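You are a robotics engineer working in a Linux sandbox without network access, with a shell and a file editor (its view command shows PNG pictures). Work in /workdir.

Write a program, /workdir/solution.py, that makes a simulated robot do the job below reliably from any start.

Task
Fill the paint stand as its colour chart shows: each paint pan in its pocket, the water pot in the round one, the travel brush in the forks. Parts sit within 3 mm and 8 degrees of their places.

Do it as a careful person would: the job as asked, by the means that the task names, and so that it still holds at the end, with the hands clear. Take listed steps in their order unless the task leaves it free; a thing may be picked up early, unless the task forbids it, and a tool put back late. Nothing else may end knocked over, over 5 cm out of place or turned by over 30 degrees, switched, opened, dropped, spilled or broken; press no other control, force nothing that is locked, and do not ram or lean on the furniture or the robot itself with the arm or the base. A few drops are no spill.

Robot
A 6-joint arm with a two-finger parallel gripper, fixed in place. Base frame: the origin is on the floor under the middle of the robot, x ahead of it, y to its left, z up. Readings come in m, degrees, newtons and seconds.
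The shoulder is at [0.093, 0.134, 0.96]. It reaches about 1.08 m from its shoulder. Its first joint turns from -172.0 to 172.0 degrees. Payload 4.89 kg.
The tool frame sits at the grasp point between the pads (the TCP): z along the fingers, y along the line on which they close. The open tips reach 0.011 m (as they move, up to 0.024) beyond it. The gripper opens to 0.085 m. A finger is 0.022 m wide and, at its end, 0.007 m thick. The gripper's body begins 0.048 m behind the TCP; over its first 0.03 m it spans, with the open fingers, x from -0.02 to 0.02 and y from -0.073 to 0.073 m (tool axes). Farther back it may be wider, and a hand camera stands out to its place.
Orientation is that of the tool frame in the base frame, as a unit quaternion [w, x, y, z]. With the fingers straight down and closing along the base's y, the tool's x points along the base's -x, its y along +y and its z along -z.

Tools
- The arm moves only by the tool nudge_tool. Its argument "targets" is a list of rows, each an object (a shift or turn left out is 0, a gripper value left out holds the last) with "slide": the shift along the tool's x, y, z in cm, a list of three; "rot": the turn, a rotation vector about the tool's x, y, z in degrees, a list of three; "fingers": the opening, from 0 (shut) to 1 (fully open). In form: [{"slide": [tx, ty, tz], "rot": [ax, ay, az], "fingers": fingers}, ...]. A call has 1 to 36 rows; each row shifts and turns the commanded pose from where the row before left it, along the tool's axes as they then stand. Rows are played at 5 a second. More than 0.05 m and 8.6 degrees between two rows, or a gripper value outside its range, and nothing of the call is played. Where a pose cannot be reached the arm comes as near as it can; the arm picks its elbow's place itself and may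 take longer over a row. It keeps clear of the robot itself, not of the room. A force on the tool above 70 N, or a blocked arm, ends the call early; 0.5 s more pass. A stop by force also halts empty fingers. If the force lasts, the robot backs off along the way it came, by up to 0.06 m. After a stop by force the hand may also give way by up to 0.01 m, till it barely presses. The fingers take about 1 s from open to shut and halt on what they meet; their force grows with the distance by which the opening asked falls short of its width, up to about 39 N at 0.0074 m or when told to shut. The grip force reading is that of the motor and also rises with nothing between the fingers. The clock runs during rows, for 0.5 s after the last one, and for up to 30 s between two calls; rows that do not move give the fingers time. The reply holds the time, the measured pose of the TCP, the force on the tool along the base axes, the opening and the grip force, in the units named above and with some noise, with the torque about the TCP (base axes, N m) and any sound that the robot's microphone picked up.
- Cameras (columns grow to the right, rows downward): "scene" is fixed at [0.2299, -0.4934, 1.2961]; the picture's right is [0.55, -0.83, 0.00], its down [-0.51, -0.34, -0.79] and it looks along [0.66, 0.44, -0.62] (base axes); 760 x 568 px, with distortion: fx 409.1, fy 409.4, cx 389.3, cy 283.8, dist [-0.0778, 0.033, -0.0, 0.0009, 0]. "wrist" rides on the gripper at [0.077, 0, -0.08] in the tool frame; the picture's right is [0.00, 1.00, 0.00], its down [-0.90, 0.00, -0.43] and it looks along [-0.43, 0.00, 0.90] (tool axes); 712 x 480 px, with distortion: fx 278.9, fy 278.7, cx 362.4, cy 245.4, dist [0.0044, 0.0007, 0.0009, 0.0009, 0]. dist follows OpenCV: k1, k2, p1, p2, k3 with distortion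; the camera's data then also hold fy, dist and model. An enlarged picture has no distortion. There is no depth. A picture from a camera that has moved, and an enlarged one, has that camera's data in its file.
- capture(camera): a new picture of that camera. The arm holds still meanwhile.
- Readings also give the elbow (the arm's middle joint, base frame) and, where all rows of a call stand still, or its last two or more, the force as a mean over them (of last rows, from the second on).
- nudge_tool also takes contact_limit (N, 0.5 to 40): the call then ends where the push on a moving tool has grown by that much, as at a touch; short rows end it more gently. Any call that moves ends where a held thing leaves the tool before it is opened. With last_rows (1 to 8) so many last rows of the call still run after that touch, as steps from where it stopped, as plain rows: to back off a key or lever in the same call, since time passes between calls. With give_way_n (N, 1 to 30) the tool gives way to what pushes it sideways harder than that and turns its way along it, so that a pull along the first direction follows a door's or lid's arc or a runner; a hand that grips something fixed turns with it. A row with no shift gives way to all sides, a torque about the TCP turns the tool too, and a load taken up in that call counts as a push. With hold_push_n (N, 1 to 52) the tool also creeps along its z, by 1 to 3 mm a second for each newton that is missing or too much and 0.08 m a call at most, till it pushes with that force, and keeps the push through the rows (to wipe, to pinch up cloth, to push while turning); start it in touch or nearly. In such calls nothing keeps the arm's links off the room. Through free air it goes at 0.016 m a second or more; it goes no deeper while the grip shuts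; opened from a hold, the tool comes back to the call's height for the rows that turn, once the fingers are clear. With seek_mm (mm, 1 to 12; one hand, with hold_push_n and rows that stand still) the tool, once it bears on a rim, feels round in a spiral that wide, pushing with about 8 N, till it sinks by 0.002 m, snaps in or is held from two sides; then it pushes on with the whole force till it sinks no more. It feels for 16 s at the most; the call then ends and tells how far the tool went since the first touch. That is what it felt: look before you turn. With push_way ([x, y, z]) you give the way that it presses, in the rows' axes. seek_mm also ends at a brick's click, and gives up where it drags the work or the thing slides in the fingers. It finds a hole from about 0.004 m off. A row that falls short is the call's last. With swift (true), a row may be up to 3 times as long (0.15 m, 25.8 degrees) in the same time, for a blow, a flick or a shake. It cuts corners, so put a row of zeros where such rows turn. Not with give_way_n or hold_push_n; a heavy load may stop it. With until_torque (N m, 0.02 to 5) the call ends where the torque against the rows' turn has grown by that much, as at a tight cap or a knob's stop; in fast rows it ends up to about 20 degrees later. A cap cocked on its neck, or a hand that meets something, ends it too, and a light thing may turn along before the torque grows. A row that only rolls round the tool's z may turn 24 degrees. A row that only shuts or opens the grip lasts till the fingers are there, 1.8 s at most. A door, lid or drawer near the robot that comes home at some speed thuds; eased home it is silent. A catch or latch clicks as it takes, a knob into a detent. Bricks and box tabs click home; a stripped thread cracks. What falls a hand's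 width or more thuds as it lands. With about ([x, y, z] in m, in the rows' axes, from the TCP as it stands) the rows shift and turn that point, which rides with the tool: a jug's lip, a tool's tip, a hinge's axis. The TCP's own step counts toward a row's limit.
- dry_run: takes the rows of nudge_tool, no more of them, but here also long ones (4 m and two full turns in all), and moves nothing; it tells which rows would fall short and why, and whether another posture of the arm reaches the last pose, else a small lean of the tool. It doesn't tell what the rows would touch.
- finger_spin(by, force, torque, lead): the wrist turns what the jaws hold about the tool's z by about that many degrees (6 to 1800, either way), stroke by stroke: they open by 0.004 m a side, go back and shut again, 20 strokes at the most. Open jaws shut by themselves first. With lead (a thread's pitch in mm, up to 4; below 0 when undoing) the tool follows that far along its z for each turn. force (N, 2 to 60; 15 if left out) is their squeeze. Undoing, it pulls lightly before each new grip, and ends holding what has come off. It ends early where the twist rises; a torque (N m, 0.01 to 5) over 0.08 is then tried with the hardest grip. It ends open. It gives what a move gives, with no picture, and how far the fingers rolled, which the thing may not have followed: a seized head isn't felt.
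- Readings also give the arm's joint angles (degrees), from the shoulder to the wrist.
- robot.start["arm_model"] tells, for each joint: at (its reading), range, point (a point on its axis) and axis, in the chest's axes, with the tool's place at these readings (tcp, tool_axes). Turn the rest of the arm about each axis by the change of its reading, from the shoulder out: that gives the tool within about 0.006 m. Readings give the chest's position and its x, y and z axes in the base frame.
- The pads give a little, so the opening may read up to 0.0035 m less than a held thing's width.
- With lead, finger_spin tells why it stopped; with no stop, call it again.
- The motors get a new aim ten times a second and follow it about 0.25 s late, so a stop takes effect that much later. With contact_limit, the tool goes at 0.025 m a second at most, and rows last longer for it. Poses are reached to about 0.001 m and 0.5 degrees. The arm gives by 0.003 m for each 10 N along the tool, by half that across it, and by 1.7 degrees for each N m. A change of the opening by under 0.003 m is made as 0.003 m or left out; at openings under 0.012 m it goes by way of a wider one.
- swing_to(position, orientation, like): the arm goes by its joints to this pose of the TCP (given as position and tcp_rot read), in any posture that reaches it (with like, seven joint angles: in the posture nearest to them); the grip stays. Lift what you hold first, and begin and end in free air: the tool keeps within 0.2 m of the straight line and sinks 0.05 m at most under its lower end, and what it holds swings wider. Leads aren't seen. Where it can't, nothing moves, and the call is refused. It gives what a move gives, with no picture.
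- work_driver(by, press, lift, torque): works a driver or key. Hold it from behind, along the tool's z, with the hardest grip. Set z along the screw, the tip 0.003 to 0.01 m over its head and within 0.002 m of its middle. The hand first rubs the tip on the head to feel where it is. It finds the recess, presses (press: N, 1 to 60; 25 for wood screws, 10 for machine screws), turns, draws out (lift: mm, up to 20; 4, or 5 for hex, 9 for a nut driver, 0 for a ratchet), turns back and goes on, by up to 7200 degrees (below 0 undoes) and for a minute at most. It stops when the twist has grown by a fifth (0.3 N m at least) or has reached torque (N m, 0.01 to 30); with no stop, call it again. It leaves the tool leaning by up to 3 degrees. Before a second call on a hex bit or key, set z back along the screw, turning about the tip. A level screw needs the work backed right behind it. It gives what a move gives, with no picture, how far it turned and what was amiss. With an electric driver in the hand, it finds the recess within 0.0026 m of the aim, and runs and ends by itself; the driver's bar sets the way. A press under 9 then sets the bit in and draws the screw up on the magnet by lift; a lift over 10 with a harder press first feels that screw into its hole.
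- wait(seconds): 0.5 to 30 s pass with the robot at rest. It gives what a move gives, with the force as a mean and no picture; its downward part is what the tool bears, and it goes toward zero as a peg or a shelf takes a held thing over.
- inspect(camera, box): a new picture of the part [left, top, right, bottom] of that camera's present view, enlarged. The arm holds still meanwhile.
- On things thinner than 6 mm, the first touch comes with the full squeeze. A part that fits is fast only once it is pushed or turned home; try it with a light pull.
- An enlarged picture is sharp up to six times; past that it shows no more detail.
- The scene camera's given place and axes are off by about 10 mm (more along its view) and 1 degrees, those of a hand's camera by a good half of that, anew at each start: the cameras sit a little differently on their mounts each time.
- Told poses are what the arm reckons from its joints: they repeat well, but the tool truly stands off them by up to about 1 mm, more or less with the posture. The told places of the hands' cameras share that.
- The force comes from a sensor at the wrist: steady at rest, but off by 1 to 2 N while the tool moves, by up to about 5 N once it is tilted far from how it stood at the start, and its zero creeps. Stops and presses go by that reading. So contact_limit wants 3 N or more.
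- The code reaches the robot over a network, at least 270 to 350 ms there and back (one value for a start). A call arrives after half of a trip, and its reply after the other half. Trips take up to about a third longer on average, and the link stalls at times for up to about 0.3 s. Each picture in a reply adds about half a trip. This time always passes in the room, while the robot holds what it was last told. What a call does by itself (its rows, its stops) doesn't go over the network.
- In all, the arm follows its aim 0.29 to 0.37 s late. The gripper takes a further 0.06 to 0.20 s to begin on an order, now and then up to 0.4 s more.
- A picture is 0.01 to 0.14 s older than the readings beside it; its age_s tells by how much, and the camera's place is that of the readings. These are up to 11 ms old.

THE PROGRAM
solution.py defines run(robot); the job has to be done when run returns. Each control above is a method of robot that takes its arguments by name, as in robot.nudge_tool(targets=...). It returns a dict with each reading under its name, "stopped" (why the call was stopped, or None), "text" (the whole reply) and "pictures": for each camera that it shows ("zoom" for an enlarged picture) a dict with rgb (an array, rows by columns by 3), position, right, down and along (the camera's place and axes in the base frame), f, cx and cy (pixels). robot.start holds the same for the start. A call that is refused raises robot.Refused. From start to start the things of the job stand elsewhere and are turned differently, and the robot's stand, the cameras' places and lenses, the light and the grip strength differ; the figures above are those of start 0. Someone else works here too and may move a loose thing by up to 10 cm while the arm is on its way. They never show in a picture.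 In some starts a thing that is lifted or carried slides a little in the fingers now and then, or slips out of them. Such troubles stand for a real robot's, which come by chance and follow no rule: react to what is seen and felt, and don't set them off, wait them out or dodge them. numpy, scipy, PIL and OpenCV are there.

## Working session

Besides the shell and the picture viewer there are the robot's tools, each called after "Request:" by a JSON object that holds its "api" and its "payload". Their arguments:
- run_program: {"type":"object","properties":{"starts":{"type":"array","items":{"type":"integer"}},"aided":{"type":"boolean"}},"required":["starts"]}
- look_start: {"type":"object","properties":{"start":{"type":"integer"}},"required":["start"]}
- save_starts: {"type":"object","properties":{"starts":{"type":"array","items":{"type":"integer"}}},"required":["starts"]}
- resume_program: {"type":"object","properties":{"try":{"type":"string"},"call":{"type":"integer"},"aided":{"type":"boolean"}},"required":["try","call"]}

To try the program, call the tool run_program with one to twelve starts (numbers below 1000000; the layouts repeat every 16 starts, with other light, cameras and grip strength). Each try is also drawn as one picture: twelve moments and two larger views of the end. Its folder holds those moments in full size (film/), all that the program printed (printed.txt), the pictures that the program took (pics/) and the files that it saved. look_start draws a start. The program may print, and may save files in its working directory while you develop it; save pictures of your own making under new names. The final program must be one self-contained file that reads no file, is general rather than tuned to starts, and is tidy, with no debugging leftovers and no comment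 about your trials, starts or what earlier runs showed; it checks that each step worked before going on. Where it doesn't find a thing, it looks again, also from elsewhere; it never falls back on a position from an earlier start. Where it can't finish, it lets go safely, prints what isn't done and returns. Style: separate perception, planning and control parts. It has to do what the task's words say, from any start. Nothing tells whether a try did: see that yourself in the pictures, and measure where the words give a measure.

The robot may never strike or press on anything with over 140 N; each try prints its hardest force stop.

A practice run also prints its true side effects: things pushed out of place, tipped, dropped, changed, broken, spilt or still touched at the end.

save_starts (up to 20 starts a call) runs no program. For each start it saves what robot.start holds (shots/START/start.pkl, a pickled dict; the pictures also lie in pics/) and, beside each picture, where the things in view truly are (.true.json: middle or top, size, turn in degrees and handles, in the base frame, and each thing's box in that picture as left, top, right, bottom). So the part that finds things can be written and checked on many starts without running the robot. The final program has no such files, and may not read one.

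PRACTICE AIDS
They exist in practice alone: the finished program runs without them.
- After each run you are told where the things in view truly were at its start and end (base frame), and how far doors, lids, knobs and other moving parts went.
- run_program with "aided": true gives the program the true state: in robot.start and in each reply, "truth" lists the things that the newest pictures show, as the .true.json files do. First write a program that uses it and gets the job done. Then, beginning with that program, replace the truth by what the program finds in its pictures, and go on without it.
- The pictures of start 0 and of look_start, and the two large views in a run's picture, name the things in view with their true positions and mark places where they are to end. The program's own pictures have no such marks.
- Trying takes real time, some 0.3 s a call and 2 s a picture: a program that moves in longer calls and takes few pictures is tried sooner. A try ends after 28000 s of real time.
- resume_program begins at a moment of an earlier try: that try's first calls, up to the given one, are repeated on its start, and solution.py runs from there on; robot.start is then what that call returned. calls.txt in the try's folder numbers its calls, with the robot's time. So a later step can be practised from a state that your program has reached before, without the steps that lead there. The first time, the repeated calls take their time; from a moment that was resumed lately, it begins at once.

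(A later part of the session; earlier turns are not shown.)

```bash
cd /workdir; sed -n 420,543p dev/src/2_perception.py; cat dev/src/4_control.py
```

```text
        shares = [(rest - sighting.pose[2, 3]) / ray[2] for rest in rest_heights(sighting.pose)]
        share = min(shares, key=abs)
        if abs(share) < 0.055:
            sighting.pose = frame(share * ray) @ sighting.pose
    return sighting


def find_parts(view, shape, height, rest_heights, screens, around=None, radius=0.3):
    """Sightings of upright parts of one shape whose origin lies at about this height."""
    plan = PlanView(view, height + shape.PATTERN_HEIGHT, 1 * MM, around, radius)
    allowed = shape is not Brush or like_handle(cv2.blur(plan.image, (3, 3)))
    sightings = []
    for pose in plan.search(shape.PATTERN, shape.YAW_RANGE, 24 if shape is Pan else 4, allowed):
        sighting = see_resting(view, shape, raised(pose, -shape.PATTERN_HEIGHT), rest_heights, screens)
        if sighting and all(distance(sighting.pose, other.pose) > 12 * MM for other in sightings):
            sightings.append(sighting)
    return sightings


# --- parts that have fallen, and may lie in any way --------------------------

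def fit_freely(views, shape, poses, screens):
    """The best fit from several first guesses: of the brush by its edges, of a white part by its silhouette."""
    spin = {Pan: (15, 15, 15), Pot: (15, 15, 0), Brush: (0, 15, 15)}[shape]
    fits = [fit_outline(views, shape.outline if shape is Brush else shape.silhouette, pose,
                        spread_of(6, 6, 6, *spin), narrowing(4, 1), screens, margin=0.0) for pose in poses]
    return max(fits, key=lambda fit: fit.contrast * np.sqrt(fit.seen))


def white_spots(view, table, screens, paints):
    """Points near which a view shows something white that is not known, the stoutest first.

    screens: the known things that have white on them. paints: their parts that are not white."""
    plan = PlanView(view, table, 1.5 * MM)
    white = (whiteness(plan.image) > WHITE) & (plan.image.max(axis=-1) > 90) & plan.seen
    points = plan.points[white]
    white[white] = ~view.hidden(points, screens, 3 * MM) | (view.hidden(points, paints, 0.0) & ~view.hidden(points))
    depth = cv2.distanceTransform(white.astype(np.uint8), cv2.DIST_L2, 3) * plan.cell
    count, labels = cv2.connectedComponents((depth > 2 * MM).astype(np.uint8))
    spots = sorted((labels == k for k in range(1, count)), key=lambda spot: -depth[spot].max())
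    return [view.ground_at(view.project(plan.points[spot]), table + 18 * MM).mean(axis=0)
            for spot in spots if 20 < spot.sum() * (plan.cell / MM) ** 2 < 2500]


def white_middle(views, near, screens):
    """The middle of the space near a point that all the views show within white outlines, or None."""
    space = near + np.array(list(itertools.product(np.arange(-24, 25, 3) * MM, repeat=3)))
    for solid in screens:
        space = space[solid.distance(space) > 2 * MM]
    for view in views:
        white = (view.image[..., 0] > 255 * WHITE).astype(np.uint8)
        cv2.drawContours(white, cv2.findContours(white, cv2.RETR_EXTERNAL, cv2.CHAIN_APPROX_SIMPLE)[0], -1, 1, -1)
        column, row = np.clip(view.project(space), 0, view.size - 1).astype(int).T
        space = space[white[row, column] > 0]
    return np.median(space, axis=0) if len(space) > 30 else None


def right_way_up(views, shape, pose, chart):
    """A sighting at this pose or turned over, whichever has the paint or the bore where the views show it.

    It has a shade if the paint lies open to one of the views. chart: the shades of all paints."""
    middle = shape.SOLID.pose
    sightings = [Sighting(pose, 1.0), Sighting(pose @ middle @ turn(Y, 180) @ inverse(middle), 1.0)]
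    votes = 0.0
    for view, (side, sighting) in itertools.product(views, zip((1, -1), sightings)):
        top = sighting.pose @ shift(z=shape.HEIGHT)
        facing = unit(apply(inverse(top), view.eye))[2]
        if facing > 0.25 and shape is Pan:
            body = view.sample(view.project(shape.SOLID.moved(pose).skin(3 * MM)))
            seen = shade(view.colour(patch(top, 9 * MM, 16 * MM)), np.percentile(body.min(axis=1), 90))
            blank = np.linalg.norm(seen - (np.clip(seen[0], 0.45, 1), 0, 0))
            votes += side * facing * (blank - np.linalg.norm(seen - chart, axis=1).min())
            sighting.shade = seen if facing > 0.7 else sighting.shade
        elif facing > 0.25:
            bore = Outline.circle(Pot.BORE, LIGHTER).moved(inverse(view.pose) @ top)
            votes += side * facing * (np.mean(find_edges(view, bore, MM)[2] > 4) - 0.4)
    return sightings[int(votes < 0)]


def see_fallen_white(views, shape, near, chart, screens):
    """A sighting of a pan or the pot that lies near a point, out of views from several sides; or None."""
    plain = [view.colourless() for view in views]
    middle = white_middle(plain, near, screens)
    if middle is None:
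        return None
    fit = fit_freely(plain, shape, [frame(middle) @ turn(Z, yaw) @ attitude @ inverse(shape.SOLID.pose)
                                    for yaw in range(0, 180, 30) for attitude in shape.ATTITUDES], screens)
    return right_way_up(views, shape, fit.pose, chart) if fit.support > 0.7 and fit.seen > 0.4 else None


def see_fallen_brush(views, near, eye, screens):
    """The same for the brush, which was seen from an eye at about this pose."""
    fit = fit_freely(views, Brush, [frame(depth * MM * unit(near[:3, 3] - eye)) @ near @ turn(Y, tilt)
                                    for depth in range(-28, 29, 7) for tilt in (0, -10, 10, -20, 20)], screens)
    suits = any(brush_colours_suit(view, fit.pose, screens) for view in views)
    return Sighting(fit.pose, fit.support) if suits and fit.support > 0.65 and fit.seen > 0.4 else None


# --- parts between the fingers -----------------------------------------------

def see_in_hand(view, shape, expected):
    """The pose of a held part, which may have slid or pivoted between the pads; or None."""
    upright = inverse(frame(expected[:3, 3], view.tool[:3, :3])) @ expected

    def fit_from(start, spread, reaches, **options):
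        outline = shape.outline if shape is not Pan else partial(
            Pan.held_outline, paint_colour(view, start @ upright), **options)
        return fit_outline([view], lambda eye: outline(apply(inverse(upright), eye)).moved(upright), start,
                           spread, reaches, margin=0.0)

    as_taken = expected @ inverse(upright)
    best = fit_from(as_taken, spread_of(2, 1, 0.8, 0.3, 1, 0.7), narrowing(2, 0.8))
    if best.support < 0.88 or shape is Brush:
        slid = [as_taken @ shift(x, 0, z) @ turn(Y, pitch) for x, z, pitch
                in itertools.product(np.arange(-shape.SLIDE, shape.SLIDE + MM, 3 * MM), (0, 4 * MM), (0, -10, 10))]
        rival = max((fit_from(start, spread_of(4, 1, 3, 0.5, 10, 1), narrowing(3, 0.8)) for start in slid),
                    key=lambda fit: fit.contrast * (fit.seen > 0.3))
        best = rival if rival.contrast > best.contrast + 0.04 else best
    if best.support < 0.6:
        return None
    if shape is Pan:
        fine = fit_from(best.pose, spread_of(2, 1, 1.5, 0.3, 2, 0.5), narrowing(1, 0.5), near_end_only=True)
        best = fine if fine.support > 0.85 else best
    return best.pose @ upright


# =============================================================================
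# Control
# =============================================================================

class Setback(Exception):
    """A step did not work; what it was for can be tried again."""


class Slip(Setback):
    """What was held has left the fingers."""


class NotFound(Setback):
    """Something was looked for everywhere in vain."""


def tool_pose(reading):
    w, x, y, z = reading["tcp_rot"]
    return frame(reading["position"], Rotation.from_quat([x, y, z, w]).as_matrix())


class Arm:
    """Moves the tool and the fingers, and takes pictures with the hand camera."""
    ROW_TIME, MOST_ROWS, MOST_TURN = 0.2, 36, 7.0

    def __init__(self, robot):
        self.robot = robot
        self.chain = Chain(robot.start)
        self.reading = robot.start
        self.pose = tool_pose(robot.start)
        self.lens = robot.start["pictures"]["wrist"]
        self.told_mounts = [inverse(self.pose) @ camera_pose(self.lens)]
        self.mount_error, self.cast = np.eye(4), np.ones(3)
        self.held_width = None

    @property
    def opening(self):
        return self.reading["gripper_width"]

    @property
    def told_mount(self):
        mean = np.mean(self.told_mounts, axis=0)
        return frame(mean[:3, 3], Rotation.from_matrix(mean[:3, :3]).as_matrix())

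    @property
    def mount(self):
        return self.told_mount @ self.mount_error

    def play(self, rows, **options):
        """One call of the arm. Returns whether all of its rows were played."""
        try:
            self.reading = self.robot.nudge_tool(targets=rows, **options)
        except self.robot.Refused as refusal:
            self.pose = tool_pose(self.reading)
            raise Setback(f"the arm refused a move: {refusal}") from None
        cut_short = bool(self.reading["stopped"]) or "out of reach" in self.reading["text"]
        if cut_short:
            self.pose = tool_pose(self.reading)
        if self.held_width and self.opening < self.held_width - 2 * MM:
            self.held_width = None
            raise Slip("it slipped out of the fingers")
        return not cut_short

    def steps_to(self, start, goal, speed):
        """The poses of the rows of one leg, which begins and ends gently if it is fast."""
        turning = np.linalg.norm(rotation_between(start, goal))
        turning = max(turning, abs(self.chain.roll(goal) - self.chain.roll(start))) + 30 * distance(start, goal)
        count = int(np.ceil(max(distance(start, goal) / (speed * self.ROW_TIME), turning / self.MOST_TURN)))
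        paces = np.ones(count) if speed < 0.04 or count < 2 else np.r_[0.4, np.ones(count - 1), 0.6, 0.25]
        return [self.chain.between(start, goal, share) for share in np.cumsum(paces) / paces.sum()]

    def follow(self, waypoints, speed=0.2, guard=None, settle=0):
        """Goes through the waypoints; with a guard, only until that much force is met.

        Returns whether the last one was reached."""
        poses = [self.pose]
        for goal in waypoints:
            if not close(poses[-1], goal, 0.02 * MM, 0.02):
                poses += self.steps_to(poses[-1], goal, speed)
        poses += [poses[-1]] * settle
        options = {"contact_limit": guard} if guard else {}
        for first in range(0, len(poses) - 1, self.MOST_ROWS):
            chunk = poses[first:first + self.MOST_ROWS + 1]
            rows = [{"slide": (100 * apply(inverse(a), b[:3, 3])).tolist(), "rot": rotation_between(a, b).tolist()}
                    for a, b in zip(chunk, chunk[1:])]
            self.pose = chunk[-1]
            if not self.play(rows, **options):
                return False
        return True

    def feel_in(self):
        """Presses down lightly and feels round until what is held sinks in.

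        Returns the pose at which it was deepest, and takes the load off again."""
        self.play([{}, {}], hold_push_n=8, seek_mm=2, push_way=(-self.pose[2, :3]).tolist())
        deepest = self.pose = tool_pose(self.reading)
        self.follow([raised(deepest, 2 * MM)], speed=0.01, settle=1)
        self.pose = tool_pose(self.reading)
        return deepest

    def open_to(self, opening):
        self.held_width = None
        self.play([{"fingers": float(min(opening / Hand.WIDEST, 1))}, {}])

    def grasp(self, width):
        """Closes on something of this width. Returns whether that is what the fingers met."""
        self.open_to(max(width - 7 * MM, 0))
        if width - 4 * MM < self.opening < width + 1.5 * MM:
            self.held_width = self.opening
        return self.held_width is not None

    def look(self, points=None, margin=10):
        """A picture enlarged so that it just holds the points; without points, all of it."""
        size = np.array(self.lens["rgb"].shape[1::-1])
        middle, half = size / 2, size / 2
        if points is not None:
            local = apply(inverse(self.pose @ self.mount), points)
            pixels = self.lens["f"] * local[:, :2] / np.maximum(local[:, 2:], 0.02)
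            pixels = np.clip(pixels + (self.lens["cx"], self.lens["cy"]), 0, size)
            half = half * np.clip(np.max((np.ptp(pixels, axis=0) + 2 * margin) / size), 1 / 5.5, 1)
            middle = np.clip((pixels.min(axis=0) + pixels.max(axis=0)) / 2, half, size - half)
        box = [int(round(edge)) for edge in np.r_[middle - half, middle + half]]
        picture = self.robot.inspect(camera="wrist", box=box)["pictures"]["zoom"]
        self.told_mounts.append(inverse(tool_pose(self.reading)) @ camera_pose(picture))
        self.pose = camera_pose(picture) @ inverse(self.told_mount)
        return View(picture, self.pose, self.opening, self.mount_error, self.cast)


class Pilot:
    """Brings the hand, and the part in it, from place to place clear of the scene."""

    def __init__(self, arm, scene):
        self.arm, self.scene = arm, scene
        self.part, self.hold = None, None       # what was last taken, and how

    def load(self):
        """The solid of the held part in the tool frame, or None."""
        return self.part.shape.SOLID.moved(self.hold.held) if self.part and self.arm.held_width else None

    def roll(self):
        return self.arm.chain.roll(self.arm.pose)

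    def travel(self, goal, speed=0.2, guard=None, settle=1):
        waypoints = [goal]
        if self.scene.stand is not None:
            room_at = partial(clearance, opening=self.arm.opening, solids=self.scene.obstacles(), load=self.load())
            waypoints = route(self.arm.chain, self.arm.pose, goal, self.scene.stand, room_at)
        if not self.arm.follow(waypoints, speed, guard, settle):
            raise Setback("the arm was stopped on its way")

    def back_off(self):
        way = way_out(self.arm.pose)
        self.arm.follow([self.arm.chain.eased(tool, 3 * MM) for tool in (way[1], way[-1])], speed=0.05, settle=1)

    def lower(self, tool):
        """Feels its way down to a pose and a little beyond. Returns how far above it the hand came to rest."""
        self.arm.follow([raised(tool, -1.5 * MM)], speed=0.006, guard=4)
        return (tool_pose(self.arm.reading) - tool)[2, 3]
```

```bash
cd /workdir; cat dev/src/3_planning.py | head -c 29500
```

```text
# =============================================================================
# Planning
# =============================================================================

class Chain:
    """What the arm can reach, from the model that the robot gives of itself."""

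    def __init__(self, start):
        model = start["arm_model"]
        points, axes = np.array(model["point"]), np.array(model["axis"])
        side = axes[1]
        upper, fore = (np.linalg.norm(np.cross(b - a, side)) for a, b in (points[[1, 3]], points[[3, 4]]))
        self.base = np.array(start["chest position"]) + points[0] + points[1, 2] * Z
        self.offset = (points[5] - points[0]) @ side
        self.forward = abs((points[6] - points[5]) @ axes[5])
        self.hand = (np.array(model["tcp"]) - points[5]) @ axes[6]
        self.stretch = upper + fore
        self.roll_limit = model["range"][6][1] - 2.0

    def wrist(self, position, direction):
        """The reach left over, and the tool's x at the middle of the last joint's range."""
        centre = position - self.hand * direction - self.base
        swing = np.arctan2(centre[1], centre[0]) - np.arcsin(min(self.offset / np.hypot(*centre[:2]), 1))
        side = np.array([-np.sin(swing), np.cos(swing), 0])
        outward = unit(np.cross(direction, side))
        return self.stretch - np.linalg.norm(centre - self.forward * outward - self.offset * side), -outward

    def slack(self, tool):
        return self.wrist(tool[:3, 3], tool[:3, 2])[0]

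    def roll(self, tool):
        """The angle of the last joint."""
        middle = self.wrist(tool[:3, 3], tool[:3, 2])[1]
        return np.arctan2(tool[:3, 0] @ np.cross(tool[:3, 2], middle), tool[:3, 0] @ middle) / DEG

    def reaches(self, tool, slack=6 * MM):
        return self.slack(tool) > slack and abs(self.roll(tool)) < self.roll_limit

    def keeps_wrist_back(self, tool):
        """Whether a hand that leans far has its wrist on the robot's side, clear of the bench."""
        return tool[2, 2] < -0.8 or angle_between(tool[:3, 2] * (1, 1, 0), (tool[:3, 3] - self.base) * (1, 1, 0)) < 65

    def with_margin(self):
        """The same arm with less reach, to plan with something in hand."""
        chain = copy.copy(self)
        chain.stretch, chain.roll_limit = self.stretch - 8 * MM, self.roll_limit - 4
        return chain

    def tool_at(self, position, direction, roll):
        middle = self.wrist(position, direction)[1]
        return frame(position, np.c_[middle, np.cross(direction, middle), direction]) @ turn(Z, roll)

    def between(self, start, goal, share):
        """A pose on the way from start to goal, on which the last joint turns evenly."""
        mixed = start + share * (goal - start)
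        roll = self.roll(start) + share * (self.roll(goal) - self.roll(start))
        return self.tool_at(mixed[:3, 3], unit(mixed[:3, 2]), roll)

    def eased(self, tool, slack=8 * MM):
        """The pose itself, or with the fingers leaning outward as far as the reach asks."""
        position, direction = tool[:3, 3], tool[:3, 2]
        outward = unit((position - self.base) * (1, 1, 0))
        while self.wrist(position, direction)[0] < slack and direction @ outward < 0.7:
            direction = unit(direction + DEG * outward)
        return self.tool_at(position, direction, np.clip(self.roll(tool), -self.roll_limit, self.roll_limit))


@dataclass(eq=False)
class Part:
    name: str
    shape: type
    seat: np.ndarray                # its place in the stand's frame
    shade: np.ndarray = None
    pose: np.ndarray = None         # None while it is not known where it is
    seated: bool = False

    @property
    def solid(self):
        return self.shape.SOLID.moved(self.pose)

    @property
    def tilt(self):
        return angle_between(self.pose[:3, 2], Z)

    def forget(self):
        self.pose, self.seated = None, False


class Scene:
    """What is known of the things on the table."""

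    def __init__(self):
        self.stand, self.table = None, None
        self.boards, self.rests = [], []
        sunk = shift(z=-Stand.POCKET_DEPTH)
        self.parts = [Part(f"pan {k % 5 + 1} of the {('back', 'front')[k // 5]} row", Pan, pocket @ sunk)
                      for k, pocket in enumerate(Stand.POCKETS)]
        self.parts += [Part("the water pot", Pot, Stand.ROUND_POCKET @ sunk),
                       Part("the travel brush", Brush, Stand.BRUSH_SEAT)]

    def set_stand(self, stand):
        self.stand = stand
        self.table = Stand.BASE_SOLID.moved(stand).bottom()

    def move_stand(self, stand):
        for part in self.parts:
            if part.seated:
                part.pose = stand @ inverse(self.stand) @ part.pose
        self.stand = stand

    def note_board(self, board):
        """Takes a board in if a loose part lies on it and it is not the stand."""
        laden = any(Board.SOLID.moved(board).distance(part.pose[None, :3, 3])[0] < 6 * MM
                    for part in self.missing() if part.pose is not None)
        if laden and Stand.BASE_SOLID.moved(self.stand).distance(board[None, :3, 3])[0] > 0.06:
            self.boards = [other for other in self.boards if distance(other, board) > 0.14] + [board]

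    def note_part(self, part, pose):
        offset, angle = self.seat_error(part, pose)
        part.pose, part.seated = pose, bool(np.linalg.norm(offset) < 1.8 * MM and angle < 4)
        ground = self.surfaces(pose[:3, 3])[-1]
        if part.shape is Brush and ground < self.stand[2, 3] - MM and abs(pose[2, 3] - ground - Brush.REST_HEIGHT) < MM:
            self.rests = [rest.moved(pose) for rest in Brush.REST_SOLIDS]

    def contents(self):
        return [(k, part.shape, inverse(self.stand) @ part.pose) for k, part in enumerate(self.parts) if part.seated]

    def missing(self):
        return [part for part in self.parts if not part.seated]

    def part_solids(self, without=()):
        return [part.solid for part in self.parts if part.pose is not None and part not in without]

    def pans(self):
        return [part for part in self.parts if part.shape is Pan]

    def paints(self):
        return [Pan.PAINT_SOLID.moved(pan.pose) for pan in self.pans() if pan.pose is not None and pan.tilt < 30]

    def shades(self):
        return np.array([pan.shade for pan in self.pans()])

    def chart(self):
        return Stand.CHART_SOLID.moved(self.stand)

    def slabs(self):
        return [Stand.BASE_SOLID.moved(self.stand)] + [Board.SOLID.moved(board) for board in self.boards]

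    def obstacles(self, without=()):
        table = Solid(shift(z=self.table - 0.1), np.array([3, 3, 0.1]))
        forks = [fork.moved(self.stand) for fork in Stand.FORK_SOLIDS]
        return [table, self.chart()] + self.slabs() + forks + self.rests + self.part_solids(without)

    def screens(self, part):
        """What may hide a part. The grounds are taken a little low, so that they do not hide its foot."""
        return [solid.moved(shift(z=-1.5 * MM)) for solid in self.obstacles([part])]

    def surfaces(self, point):
        """The heights that the ground under a point may have; a board may not have been seen yet."""
        for slab in self.slabs():
            local = apply(inverse(slab.pose), point)
            if np.all(np.abs(local[:2]) < slab.half[:2]):
                return [apply(slab.pose, (local[0], local[1], slab.half[2]))[2]]
        return [self.table, self.table + Board.THICK]

    def usual_heights(self):
        """Each shape, and the height of its origin where it is laid out."""
        top = self.table + Board.THICK
        return [(Pan, top), (Pot, top), (Brush, top + Brush.REST_HEIGHT)]

    def rest_heights(self, shape, pose):
        """The heights at which a part could rest at the place of this pose."""
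        surfaces = self.surfaces(pose[:3, 3])
        if shape is Brush:
            return [surface + Brush.RADIUS for surface in surfaces] + [surfaces[-1] + Brush.REST_HEIGHT]
        seats = [(self.stand @ part.seat)[:3, 3] for part in self.parts if part.shape is shape]
        return [seat[2] for seat in seats if np.linalg.norm((seat - pose[:3, 3])[:2]) < 5 * MM] or surfaces

    def lies_level(self, part):
        heights = np.array(self.rest_heights(part.shape, part.pose))
        return part.tilt < 5 and np.abs(heights - part.pose[2, 3]).min() < 2.2 * MM

    def seat_error(self, part, pose):
        """How far a pose is from the part's place: the shift in the stand's axes, and the angle."""
        local = inverse(self.stand @ part.seat) @ pose
        angle = angle_between(local[:3, 0], X) if part.shape is Brush else angle_between(local[:3, 2], Z)
        if part.shape is Pan:
            angle = max(angle, 90 - abs(90 - angle_between(local[:3, 1], Y)))
        return local[:3, 3], angle


def clearance(tools, opening, solids, load=None, enough=0.03):
    """The least room between the solids and the hand (with its load) at any of the poses."""
    points, extra = Hand.skin(round(opening, 3))
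    if load is not None:
        carried = load.skin(5 * MM)
        points, extra = np.vstack([points, carried]), np.r_[extra, np.zeros(len(carried))]
    points, extra = np.vstack([apply(tool, points) for tool in tools]), np.tile(extra, len(tools))
    least = enough
    for solid in solids:
        corners = solid.corners()
        near = np.all((points > corners.min(axis=0) - enough) & (points < corners.max(axis=0) + enough), axis=1)
        if near.any():
            least = min(least, np.min(solid.distance(points[near]) - extra[near]))
    return least


def poses_along(chain, waypoints):
    """Poses close together on the way through the waypoints."""
    poses = waypoints[:1]
    for start, goal in zip(waypoints, waypoints[1:]):
        count = int(distance(start, goal) / 0.015 + abs(chain.roll(goal) - chain.roll(start)) / 10) + 1
        poses += [chain.between(start, goal, share) for share in np.arange(1, count + 1) / count]
    return poses


def route(chain, start, goal, stand, room_at):
    """Waypoints to a goal: up, across at the lowest height that is clear, and down.

    room_at(poses): the least clearance of the hand and its load at these poses."""
    def way_up(end, height):
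        """Straight up, or first away from the chart if that leans over the hand."""
        away = stand[:3, 1] * np.sign(apply(inverse(stand @ Stand.CHART), end[:3, 3])[2]) * -1
        ways = []
        for step in (0, 0.03, 0.06):
            out = chain.eased(frame(step * away) @ end) if step else end
            ways.append([end, out, chain.eased(raised(out, height - out[2, 3])) if height > out[2, 3] + MM else out])
            if room_at(poses_along(chain, ways[-1])) >= min(room_at([end]) - MM, 4 * MM):
                return ways[-1]
        return ways[0]

    for height in max(start[2, 3], goal[2, 3]) + np.arange(0, 0.2, 0.012):
        up, down = way_up(start, height), way_up(goal, height)[::-1]
        wanted = np.clip(room_at([up[-1], down[0]]) - MM, 2 * MM, 10 * MM)
        if room_at(poses_along(chain, [up[-1], down[0]])) >= wanted:
            break
    return up[1:] + down


# --- where to look from ------------------------------------------------------

def viewpoint(chain, mount, target, direction, roll, away):
    """A tool pose from which the camera has a target in the clear part of its picture."""
    sight = mount[:3, 3] + away * unit(mount[:3, :3] @ (0, -0.3, 1))
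    tool = frame(target)
    for _ in range(3):
        tool = chain.tool_at(tool[:3, 3], direction, roll)
        tool[:3, 3] = target - tool[:3, :3] @ sight
    return tool


def overhead_viewpoint(chain, mount, target, away, roll=0.0):
    """The most upright viewpoint within reach."""
    outward = unit((target - chain.base) * (1, 1, 0))
    for lean in np.arange(0, 45, 2) * DEG:
        tool = viewpoint(chain, mount, target, np.sin(lean) * outward - np.cos(lean) * Z, roll, away)
        if chain.reaches(tool, 12 * MM):
            return tool
    return None


def side_viewpoints(chain, mount, scene, target, count=3):
    """Viewpoints that have a spot in sight from directions as different as can be."""
    leans = [apply(turn(Z, around) @ turn(Y, lean), -Z) for lean in (12, 24, 34) for around in range(0, 360, 30)]
    tools = [viewpoint(chain, mount, target, direction, roll, 0.25)
             for direction, roll in itertools.product(leans, (0, -90, 90))]
    tools = [tool for tool in tools if chain.reaches(tool, 12 * MM)
             and apply(tool, Hand.skin(Hand.WIDEST)[0])[:, 2].min() > scene.table + 0.1
             and not scene.chart().hides((tool @ mount)[:3, 3], target[None], 12 * MM)[0]
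             and clearance([tool], Hand.WIDEST, [scene.chart()]) > 15 * MM]
    chosen, sights = [], [-Z]
    while tools and len(chosen) < count:
        ways = [target - (tool @ mount)[:3, 3] for tool in tools]
        best = int(np.argmax([min(angle_between(way, sight) for sight in sights) for way in ways]))
        chosen.append(tools.pop(best))
        sights = sights[len(chosen) == 1:] + [ways[best]]
    return sorted(chosen, key=chain.roll)


def calibration_viewpoints(chain, mount, stand, count=6):
    """Viewpoints of the stand that between them pin down the camera's mount best."""
    leans = [-Z] + [apply(turn(Z, around) @ turn(Y, lean), -Z)
                    for lean in (12, 24) for around in range(0, 360, 45)]
    candidates = []
    for direction, roll in itertools.product(leans, range(-150, 151, 50)):
        tool = viewpoint(chain, mount, apply(stand, 0.015 * Y), direction, roll, 0.29)
        camera = inverse(stand) @ tool @ mount
        lowest = apply(tool, Hand.skin(Hand.WIDEST)[0])[:, 2].min()
        if (chain.reaches(tool, 15 * MM) and unit(apply(inverse(Stand.CHART), camera[:3, 3]))[2] > 0.1
                and lowest > stand[2, 3] + Stand.CHART_HEIGHT + 10 * MM):
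            rotation = camera[:3, :3]
            lever = np.cross(camera[:3, 3], rotation.T).T
            slopes = np.c_[np.block([[rotation, lever], [np.zeros((3, 3)), rotation]]), -np.eye(6)]
            slopes /= spread_of(0.2, 0.2, 0.3, 0.15, 0.15, 0.1)[:, None]
            candidates.append((tool, slopes.T @ slopes))
    chosen, known = [], np.diag(1 / np.tile(spread_of(10, 10, 10, 2, 2, 2), 2) ** 2)
    while candidates and len(chosen) < count:
        doubt = [np.diag(np.linalg.inv(known + gain))[[0, 1, 2, 6, 7, 8]].sum() for _, gain in candidates]
        tool, gain = candidates.pop(int(np.argmin(doubt)))
        chosen.append(tool)
        known = known + gain
    return sorted(chosen, key=chain.roll)


# --- how to hold the parts ---------------------------------------------------

@dataclass
class Hold:
    """A way to have a part between the fingers."""
    held: np.ndarray        # the part's pose in the tool frame
    width: float
    pivot: float            # the height on the part about which the hand may roll
    cost: float
    attitude: np.ndarray = field(default_factory=lambda: np.eye(4))     # in which the part is set down

    def tool(self, part_pose, roll=0.0):
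        pivot = shift(z=self.pivot)
        lean = turn(unit(np.cross(self.held[1, :3], Z)), roll)
        return part_pose @ pivot @ lean @ inverse(pivot) @ inverse(self.held)


def holds(width, tips, headings, slides, pitches, cost=0.0):
    """Holds with the finger tips at this height on the part, slid along it and pitched (mm, degrees)."""
    found = []
    for heading, slide, pitch in itertools.product(headings, slides, pitches):
        height = tips + 9 * MM * abs(np.sin(pitch * DEG)) * (tips > 0)
        tool = (shift(z=height) @ pointing_down(heading) @ shift(x=slide * MM) @ turn(Y, pitch)
                @ shift(z=-Hand.reach(width)))
        found.append(Hold(inverse(tool), width, max(tips, 0), cost + 0.25 * abs(pitch) + 0.15 * abs(slide)))
    return found


def either_way(*values):
    return (0,) + tuple(sign * value for value in values for sign in (-1, 1))


@dataclass
class Handling:
    """How one shape is handled."""
    direct: list            # holds that can bring it into its seat
    turns: tuple            # about its upright, which leave it as it was
    rolls: tuple            # of the hand across the pads, which do no harm
    round_in_pads: bool     # so that the hand may roll at the seat as well
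    sinks: float            # between first touch and seat


PITCHES = either_way(3, 6, 10, 15)
HANDLING = {
    Pan: Handling(holds(Pan.WIDTH, 7 * MM, [90], either_way(3), PITCHES),
                  (0, 180), either_way(2, 4), False, Stand.POCKET_DEPTH),
    Pot: Handling(holds(2 * Pot.RADIUS, 15 * MM, [0], [0], PITCHES),
                  tuple(range(0, 360, 20)), (0,), False, Stand.POCKET_DEPTH),
    Brush: Handling(holds(2 * Brush.RADIUS, -7 * MM, [0, 180], [0], PITCHES)
                    + holds(2 * Brush.RADIUS, -3 * MM, [0, 180], [0], either_way(3), cost=2),
                    (0,), either_way(4, 8, 13, 18, 24), True, 8 * MM)}


def landing_cost(shape, attitude):
    """How far from upright a part let go in this attitude comes to rest, and how hard it falls."""
    up = attitude[2, :3]
    lean = np.abs(up) / shape.SOLID.half
    face = int(np.argmax(lean))
    if lean[face] < 1.7 * np.sort(lean)[1]:
        return np.inf
    return (40 if face < 2 else 0 if up[2] > 0 else 80) + 0.2 * np.arccos(min(abs(up[face]), 1)) / DEG


def awkward_holds(shape, pose):
    """Holds that only get a part out of a tight place, or turn a fallen one towards upright."""
    if shape is Brush:
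        return holds(2 * Brush.RADIUS, -3 * MM, [0, 180], either_way(12, 30), either_way(4))
    found = []
    sides = [(np.eye(4), way * axis) for axis in (X, Y, Z) for way in (-1, 1)]
    if shape is Pot:
        sides = [(turn(Z, angle), X) for angle in HANDLING[Pot].turns]
    for (spin, axis), pitch, slide in itertools.product(sides, either_way(8, 16, 24, 32), either_way(6)):
        middle = pose @ shape.SOLID.pose @ spin
        across, width = middle[:3, :3] @ axis, 2 * shape.SOLID.half @ np.abs(axis)
        if abs(across[2]) > 0.55 or (slide and shape is Pot):
            continue
        down = unit(across * across[2] - Z)
        tips = frame(middle[:3, 3], np.c_[np.cross(across, down), across, down]) @ shift(x=slide * MM)
        tool = tips @ turn(Y, pitch) @ shift(z=-Hand.reach(width))
        held = inverse(tool) @ pose @ spin
        attitudes = {lean: frame(rotation=(pointing_down(0) @ turn(Y, lean) @ held)[:3, :3])
                     for lean in range(-32, 57, 8)}
        costs = {lean: landing_cost(shape, attitude) + 0.05 * abs(lean) for lean, attitude in attitudes.items()}
        for lean in sorted(costs, key=costs.get)[:2]:
            found.append(Hold(held @ inverse(spin), width, shape.HEIGHT / 2, costs[lean] + 0.15 * abs(pitch)
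                              + 0.5 * abs(slide) + 20 * abs(across[2]), attitudes[lean] @ inverse(spin)))
    return [hold for hold in found if hold.cost < np.inf]


@dataclass
class Stop:
    """Where the hand takes a part or lets it go."""
    hold: Hold
    pose: np.ndarray        # of the part
    roll: float
    opening: float
    cost: float

    @property
    def tool(self):
        return self.hold.tool(self.pose, self.roll)


def way_out(tool):
    """From a pose straight up, then back along the fingers."""
    lifted = raised(tool, 10 * MM)
    return [tool, lifted, lifted @ shift(z=-12 * MM), lifted @ shift(z=-25 * MM)]


def best_stop(chain, hold, poses, rolls, gaps, solids, roll_now=0.0, limit=np.inf):
    """The cheapest way to have the hand at one of the poses of a part, or None."""
    stops = []
    for roll, pose in itertools.product(rolls, poses):
        tool = hold.tool(pose, roll)
        if chain.reaches(tool):
            cost = abs(roll) * (0.6 if hold.pivot else 0.2) + abs(chain.roll(tool) - roll_now) / 300
            stops += [Stop(hold, pose, roll, hold.width + gap, cost + 0.3 * (gaps[0] - gap) / MM) for gap in gaps]
    best = None
    for stop in sorted(stops, key=lambda stop: stop.cost):
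        if stop.cost >= limit:
            break
        way = way_out(stop.tool)
        if all(chain.reaches(tool, 3 * MM) for tool in way) and clearance(way[:1], stop.opening, solids) > MM:
            room = clearance(way, stop.opening, solids, enough=5 * MM)
            stop.cost += 1.2 * max(4.5 - room / MM, 0)
            if room > MM and stop.cost < limit:
                best, limit = stop, stop.cost
    return best


def alike(shape, pose):
    return [pose @ turn(Z, angle) for angle in HANDLING[shape].turns]


def seat_stop(chain, stand, part, hold, roll_now=0.0):
    """How to bring a held part into its seat; the seats are spaced to let the fingers in."""
    handling = HANDLING[part.shape]
    solids = [solid.moved(stand) for solid in [Stand.CHART_SOLID] + Stand.FORK_SOLIDS]
    camera_in_front = [stand @ seat for seat in alike(part.shape, part.seat) if hold.tool(seat)[1, 0] < 0.2]
    return best_stop(chain, hold, camera_in_front, handling.rolls if handling.round_in_pads else (0,),
                     (5 * MM,), solids, roll_now)


def lowest_point(shape, pose):
    return shape.SOLID.moved(pose).skin(3 * MM)[:, 2].min()


def open_stop(chain, scene, part, hold, poses, rolls, roll_now, limit=np.inf):
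    """How to take a part, or set it down, away from its seat. Its ground may be all but touched."""
    ground = lowest_point(part.shape, poses[0]) + 2 * MM
    solids = [solid.moved(shift(z=-3 * MM)) if solid.corners()[:, 2].max() < ground else solid
              for solid in scene.obstacles(without=[part])]
    poses = [pose for pose in poses if not scene.chart().hides(
        apply(hold.tool(pose), Hand.CAMERA.pose[:3, 3]), pose[None, :3, 3], 5 * MM)[0]]
    return best_stop(chain, hold, poses, rolls, np.array([10, 7, 5]) * MM, solids, roll_now, limit)


def plan_transfer(chain, scene, part, pose, roll_now, limit=np.inf):
    """The pick from which a part at this pose gets into its seat most easily, or None."""
    handling, best = HANDLING[part.shape], None
    for hold in sorted(handling.direct, key=lambda hold: hold.cost):
        place = seat_stop(chain, scene.stand, part, hold) if hold.cost < limit else None
        if place:
            spent = hold.cost + place.cost
            between = (roll_now + chain.roll(place.tool)) / 2
            pick = open_stop(chain, scene, part, hold, alike(part.shape, pose), handling.rolls, between, limit - spent)
            if pick:
                best, limit = pick, spent + pick.cost
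    return best


def easiest(chain, scene, parts, roll_now):
    """The first of the parts that lies free, or else the one that is least hemmed in."""
    costs = []
    for part in parts:
        pick = part.pose is not None and part.tilt < 30 and plan_transfer(chain, scene, part, part.pose, roll_now)
        if part.pose is None or part.tilt >= 30 or (pick and pick.cost < 1.5):
            return part
        costs.append(pick.cost if pick else np.inf)
    return parts[int(np.argmin(costs))]


def plan_rescue(chain, scene, part, roll_now):
    """Any pick that gets a part out of where it lies and lets it be set down better, or None."""
    handling, picks, limit = HANDLING[part.shape], [], np.inf
    for hold in sorted(awkward_holds(part.shape, part.pose), key=lambda hold: hold.cost):
        rolls = handling.rolls + (-9, 9, -14, 14) if part.tilt < 30 else (0,)
        pick = hold.cost < limit and open_stop(chain, scene, part, hold, [part.pose], rolls, roll_now, limit - hold.cost)
        if pick and plan_set_down(chain, scene, part, hold, pick.tool, choosy=False):
            picks.append(pick)
            limit = hold.cost + pick.cost
    return picks[-1] if picks else None


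def plan_set_down(chain, scene, part, hold, tool, choosy=True):
    """Where to leave a held part, if possible so that it can be taken afresh for its seat; or None."""
    handling, shape = HANDLING[part.shape], part.shape
    spots = [apply(board, (x, y, 0)) for board in scene.boards
             for x, y in itertools.product(np.linspace(-0.055, 0.055, 5), repeat=2)]
    spots.sort(key=lambda spot: np.linalg.norm(spot - tool[:3, 3]))
    spots += [] if shape is Brush else [apply(scene.stand, Stand.FREE_SPOT)]
    others = [scene.chart()] + scene.rests + scene.part_solids([part])
    lying = raised(hold.attitude, -lowest_point(shape, hold.attitude))
    now = bearing(tool[:3, 1]) - bearing(hold.tool(lying)[:3, 1])
    poses = (frame(spot) @ turn(Z, now + yaw) @ lying for spot in spots for yaw in either_way(30, 60, 90, 120, 150))
    poses = (pose for pose in poses if chain.keeps_wrist_back(hold.tool(pose)) and min(
        other.distance(shape.SOLID.moved(pose).skin(8 * MM)).min() for other in others) > 14 * MM)
    if shape is Brush:
        poses = itertools.chain([scene.stand @ part.seat @ shift(x=x * MM) for x in (6, -6, 12, -12, -20)], poses)
    fallback = None
    for pose in poses:
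        stop = open_stop(chain, scene, part, hold, [pose], handling.rolls if handling.round_in_pads else (0,),
                         chain.roll(tool), limit=6)
        if stop and not choosy:
            return stop
        level = frame(pose[:3, 3]) @ turn(Z, bearing(pose[:3, 1]) - 90)
        if stop and plan_transfer(chain.with_margin(), scene, part, level, 0.0, limit=8):
            return stop
        fallback = fallback or stop
    return fallback


# --- sliding the stand when the arm cannot get at its seats ------------------

def out_of_reach(chain, stand, parts, dearest=np.inf):
    """The first of the parts whose seat no hold up to this cost reaches, or None."""
    for part in parts:
        if not any(seat_stop(chain, stand, part, hold) for hold in HANDLING[part.shape].direct if hold.cost < dearest):
            return part
    return None


def sliding(stand, goal):
    """Poses of the stand on its way over the table to a goal."""
    way, yaw = goal[:3, 3] - stand[:3, 3], bearing((goal @ inverse(stand))[:3, 0])
    count = int(np.linalg.norm(way) / 0.02 + abs(yaw) / 6) + 2
    return [frame(stand[:3, 3] + share * way * (1, 1, 0)) @ turn(Z, share * yaw) @ frame(rotation=stand[:3, :3])
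            for share in np.linspace(0, 1, count)]


def slide_is_free(scene, way):
    """Whether the stand comes no nearer to the boards and loose parts than it safely may."""
    loose = scene.part_solids(without=[part for part in scene.parts if part.seated])
    loose = [solid for solid in loose if Stand.BASE_SOLID.moved(scene.stand).distance(solid.corners()).min() > 2 * MM]
    skin = np.vstack([Stand.BASE_SOLID.skin(15 * MM), Stand.CHART_SOLID.skin(25 * MM)])
    rooms = [min([solid.distance(apply(pose, skin)).min() for solid in scene.slabs()[1:] + loose], default=1)
             for pose in way]
    return min(rooms) > min(rooms[0] - MM, 5 * MM)


def plan_pinch(chain, way):
    """The tool pose, in the stand's frame, that holds the chart's top edge all along a way; or None."""
    options = itertools.product(either_way(30, 60, 90), either_way(15, 30), (0, 180))
    for x, pitch, side in sorted(options, key=lambda option: abs(option[0]) / 3 + abs(option[1])):
        tips = Stand.CHART @ shift(x * MM, Stand.CHART_HEIGHT - 24 * MM, -Stand.CHART_THICK / 2)
        pinch = tips @ turn(X, 90) @ turn(Z, side) @ turn(Y, pitch) @ shift(z=-Hand.reach(Stand.CHART_THICK))
        tools = [pose @ pinch @ shift(z=-back) for pose in way for back in (0, PINCH_BACK)]
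        if all(map(chain.reaches, tools)) and np.ptp([chain.roll(tool) for tool in tools]) < 120:
            return pinch
    return None


PINCH_BACK = 50 * MM


def plan_slide(chain, scene, clutter):
    """The nearest pose of the stand, over bare table, at which all open seats are in easy reach; or None."""
    chain, parts = chain.with_margin(), scene.missing()
    footprint = Solid(np.eye(4), Stand.BASE_SOLID.half + (3 * MM, 3 * MM, 1))
    clutter = clutter[footprint.moved(scene.stand).distance(clutter) > 0]
    moves = itertools.product(np.arange(-14, 15) * 0.01, np.arange(-8, 9) * 0.01, range(-45, 46, 5))
    costs = {move: 100 * np.hypot(*move[:2]) + abs(move[2]) / 5 for move in moves}
    best, least = None, np.inf
    for x, y, yaw in sorted(costs, key=costs.get):
        if costs[x, y, yaw] >= least:
            break
        goal = frame(scene.stand[:3, 3] + (x, y, 0)) @ turn(Z, yaw) @ frame(rotation=scene.stand[:3, :3])
        hardest = out_of_reach(chain, goal, parts, dearest=1)
        if hardest:
            parts.sort(key=lambda part: part is not hardest)
            continue
        way = sliding(scene.stand, goal)
        swept = np.any([footprint.moved(pose).distance(clutter) < 0 for pose in way], axis=0)
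        cost = costs[x, y, yaw] + 0.1 * swept.sum()
        if cost < least and slide_is_free(scene, way) and plan_pinch(chain, way) is not None:
            best, least = goal, cost
    return best
```

```bash
cd /workdir; cat dev/src/3_planning.py | tail -c +29400
```

```text
(no output)
```

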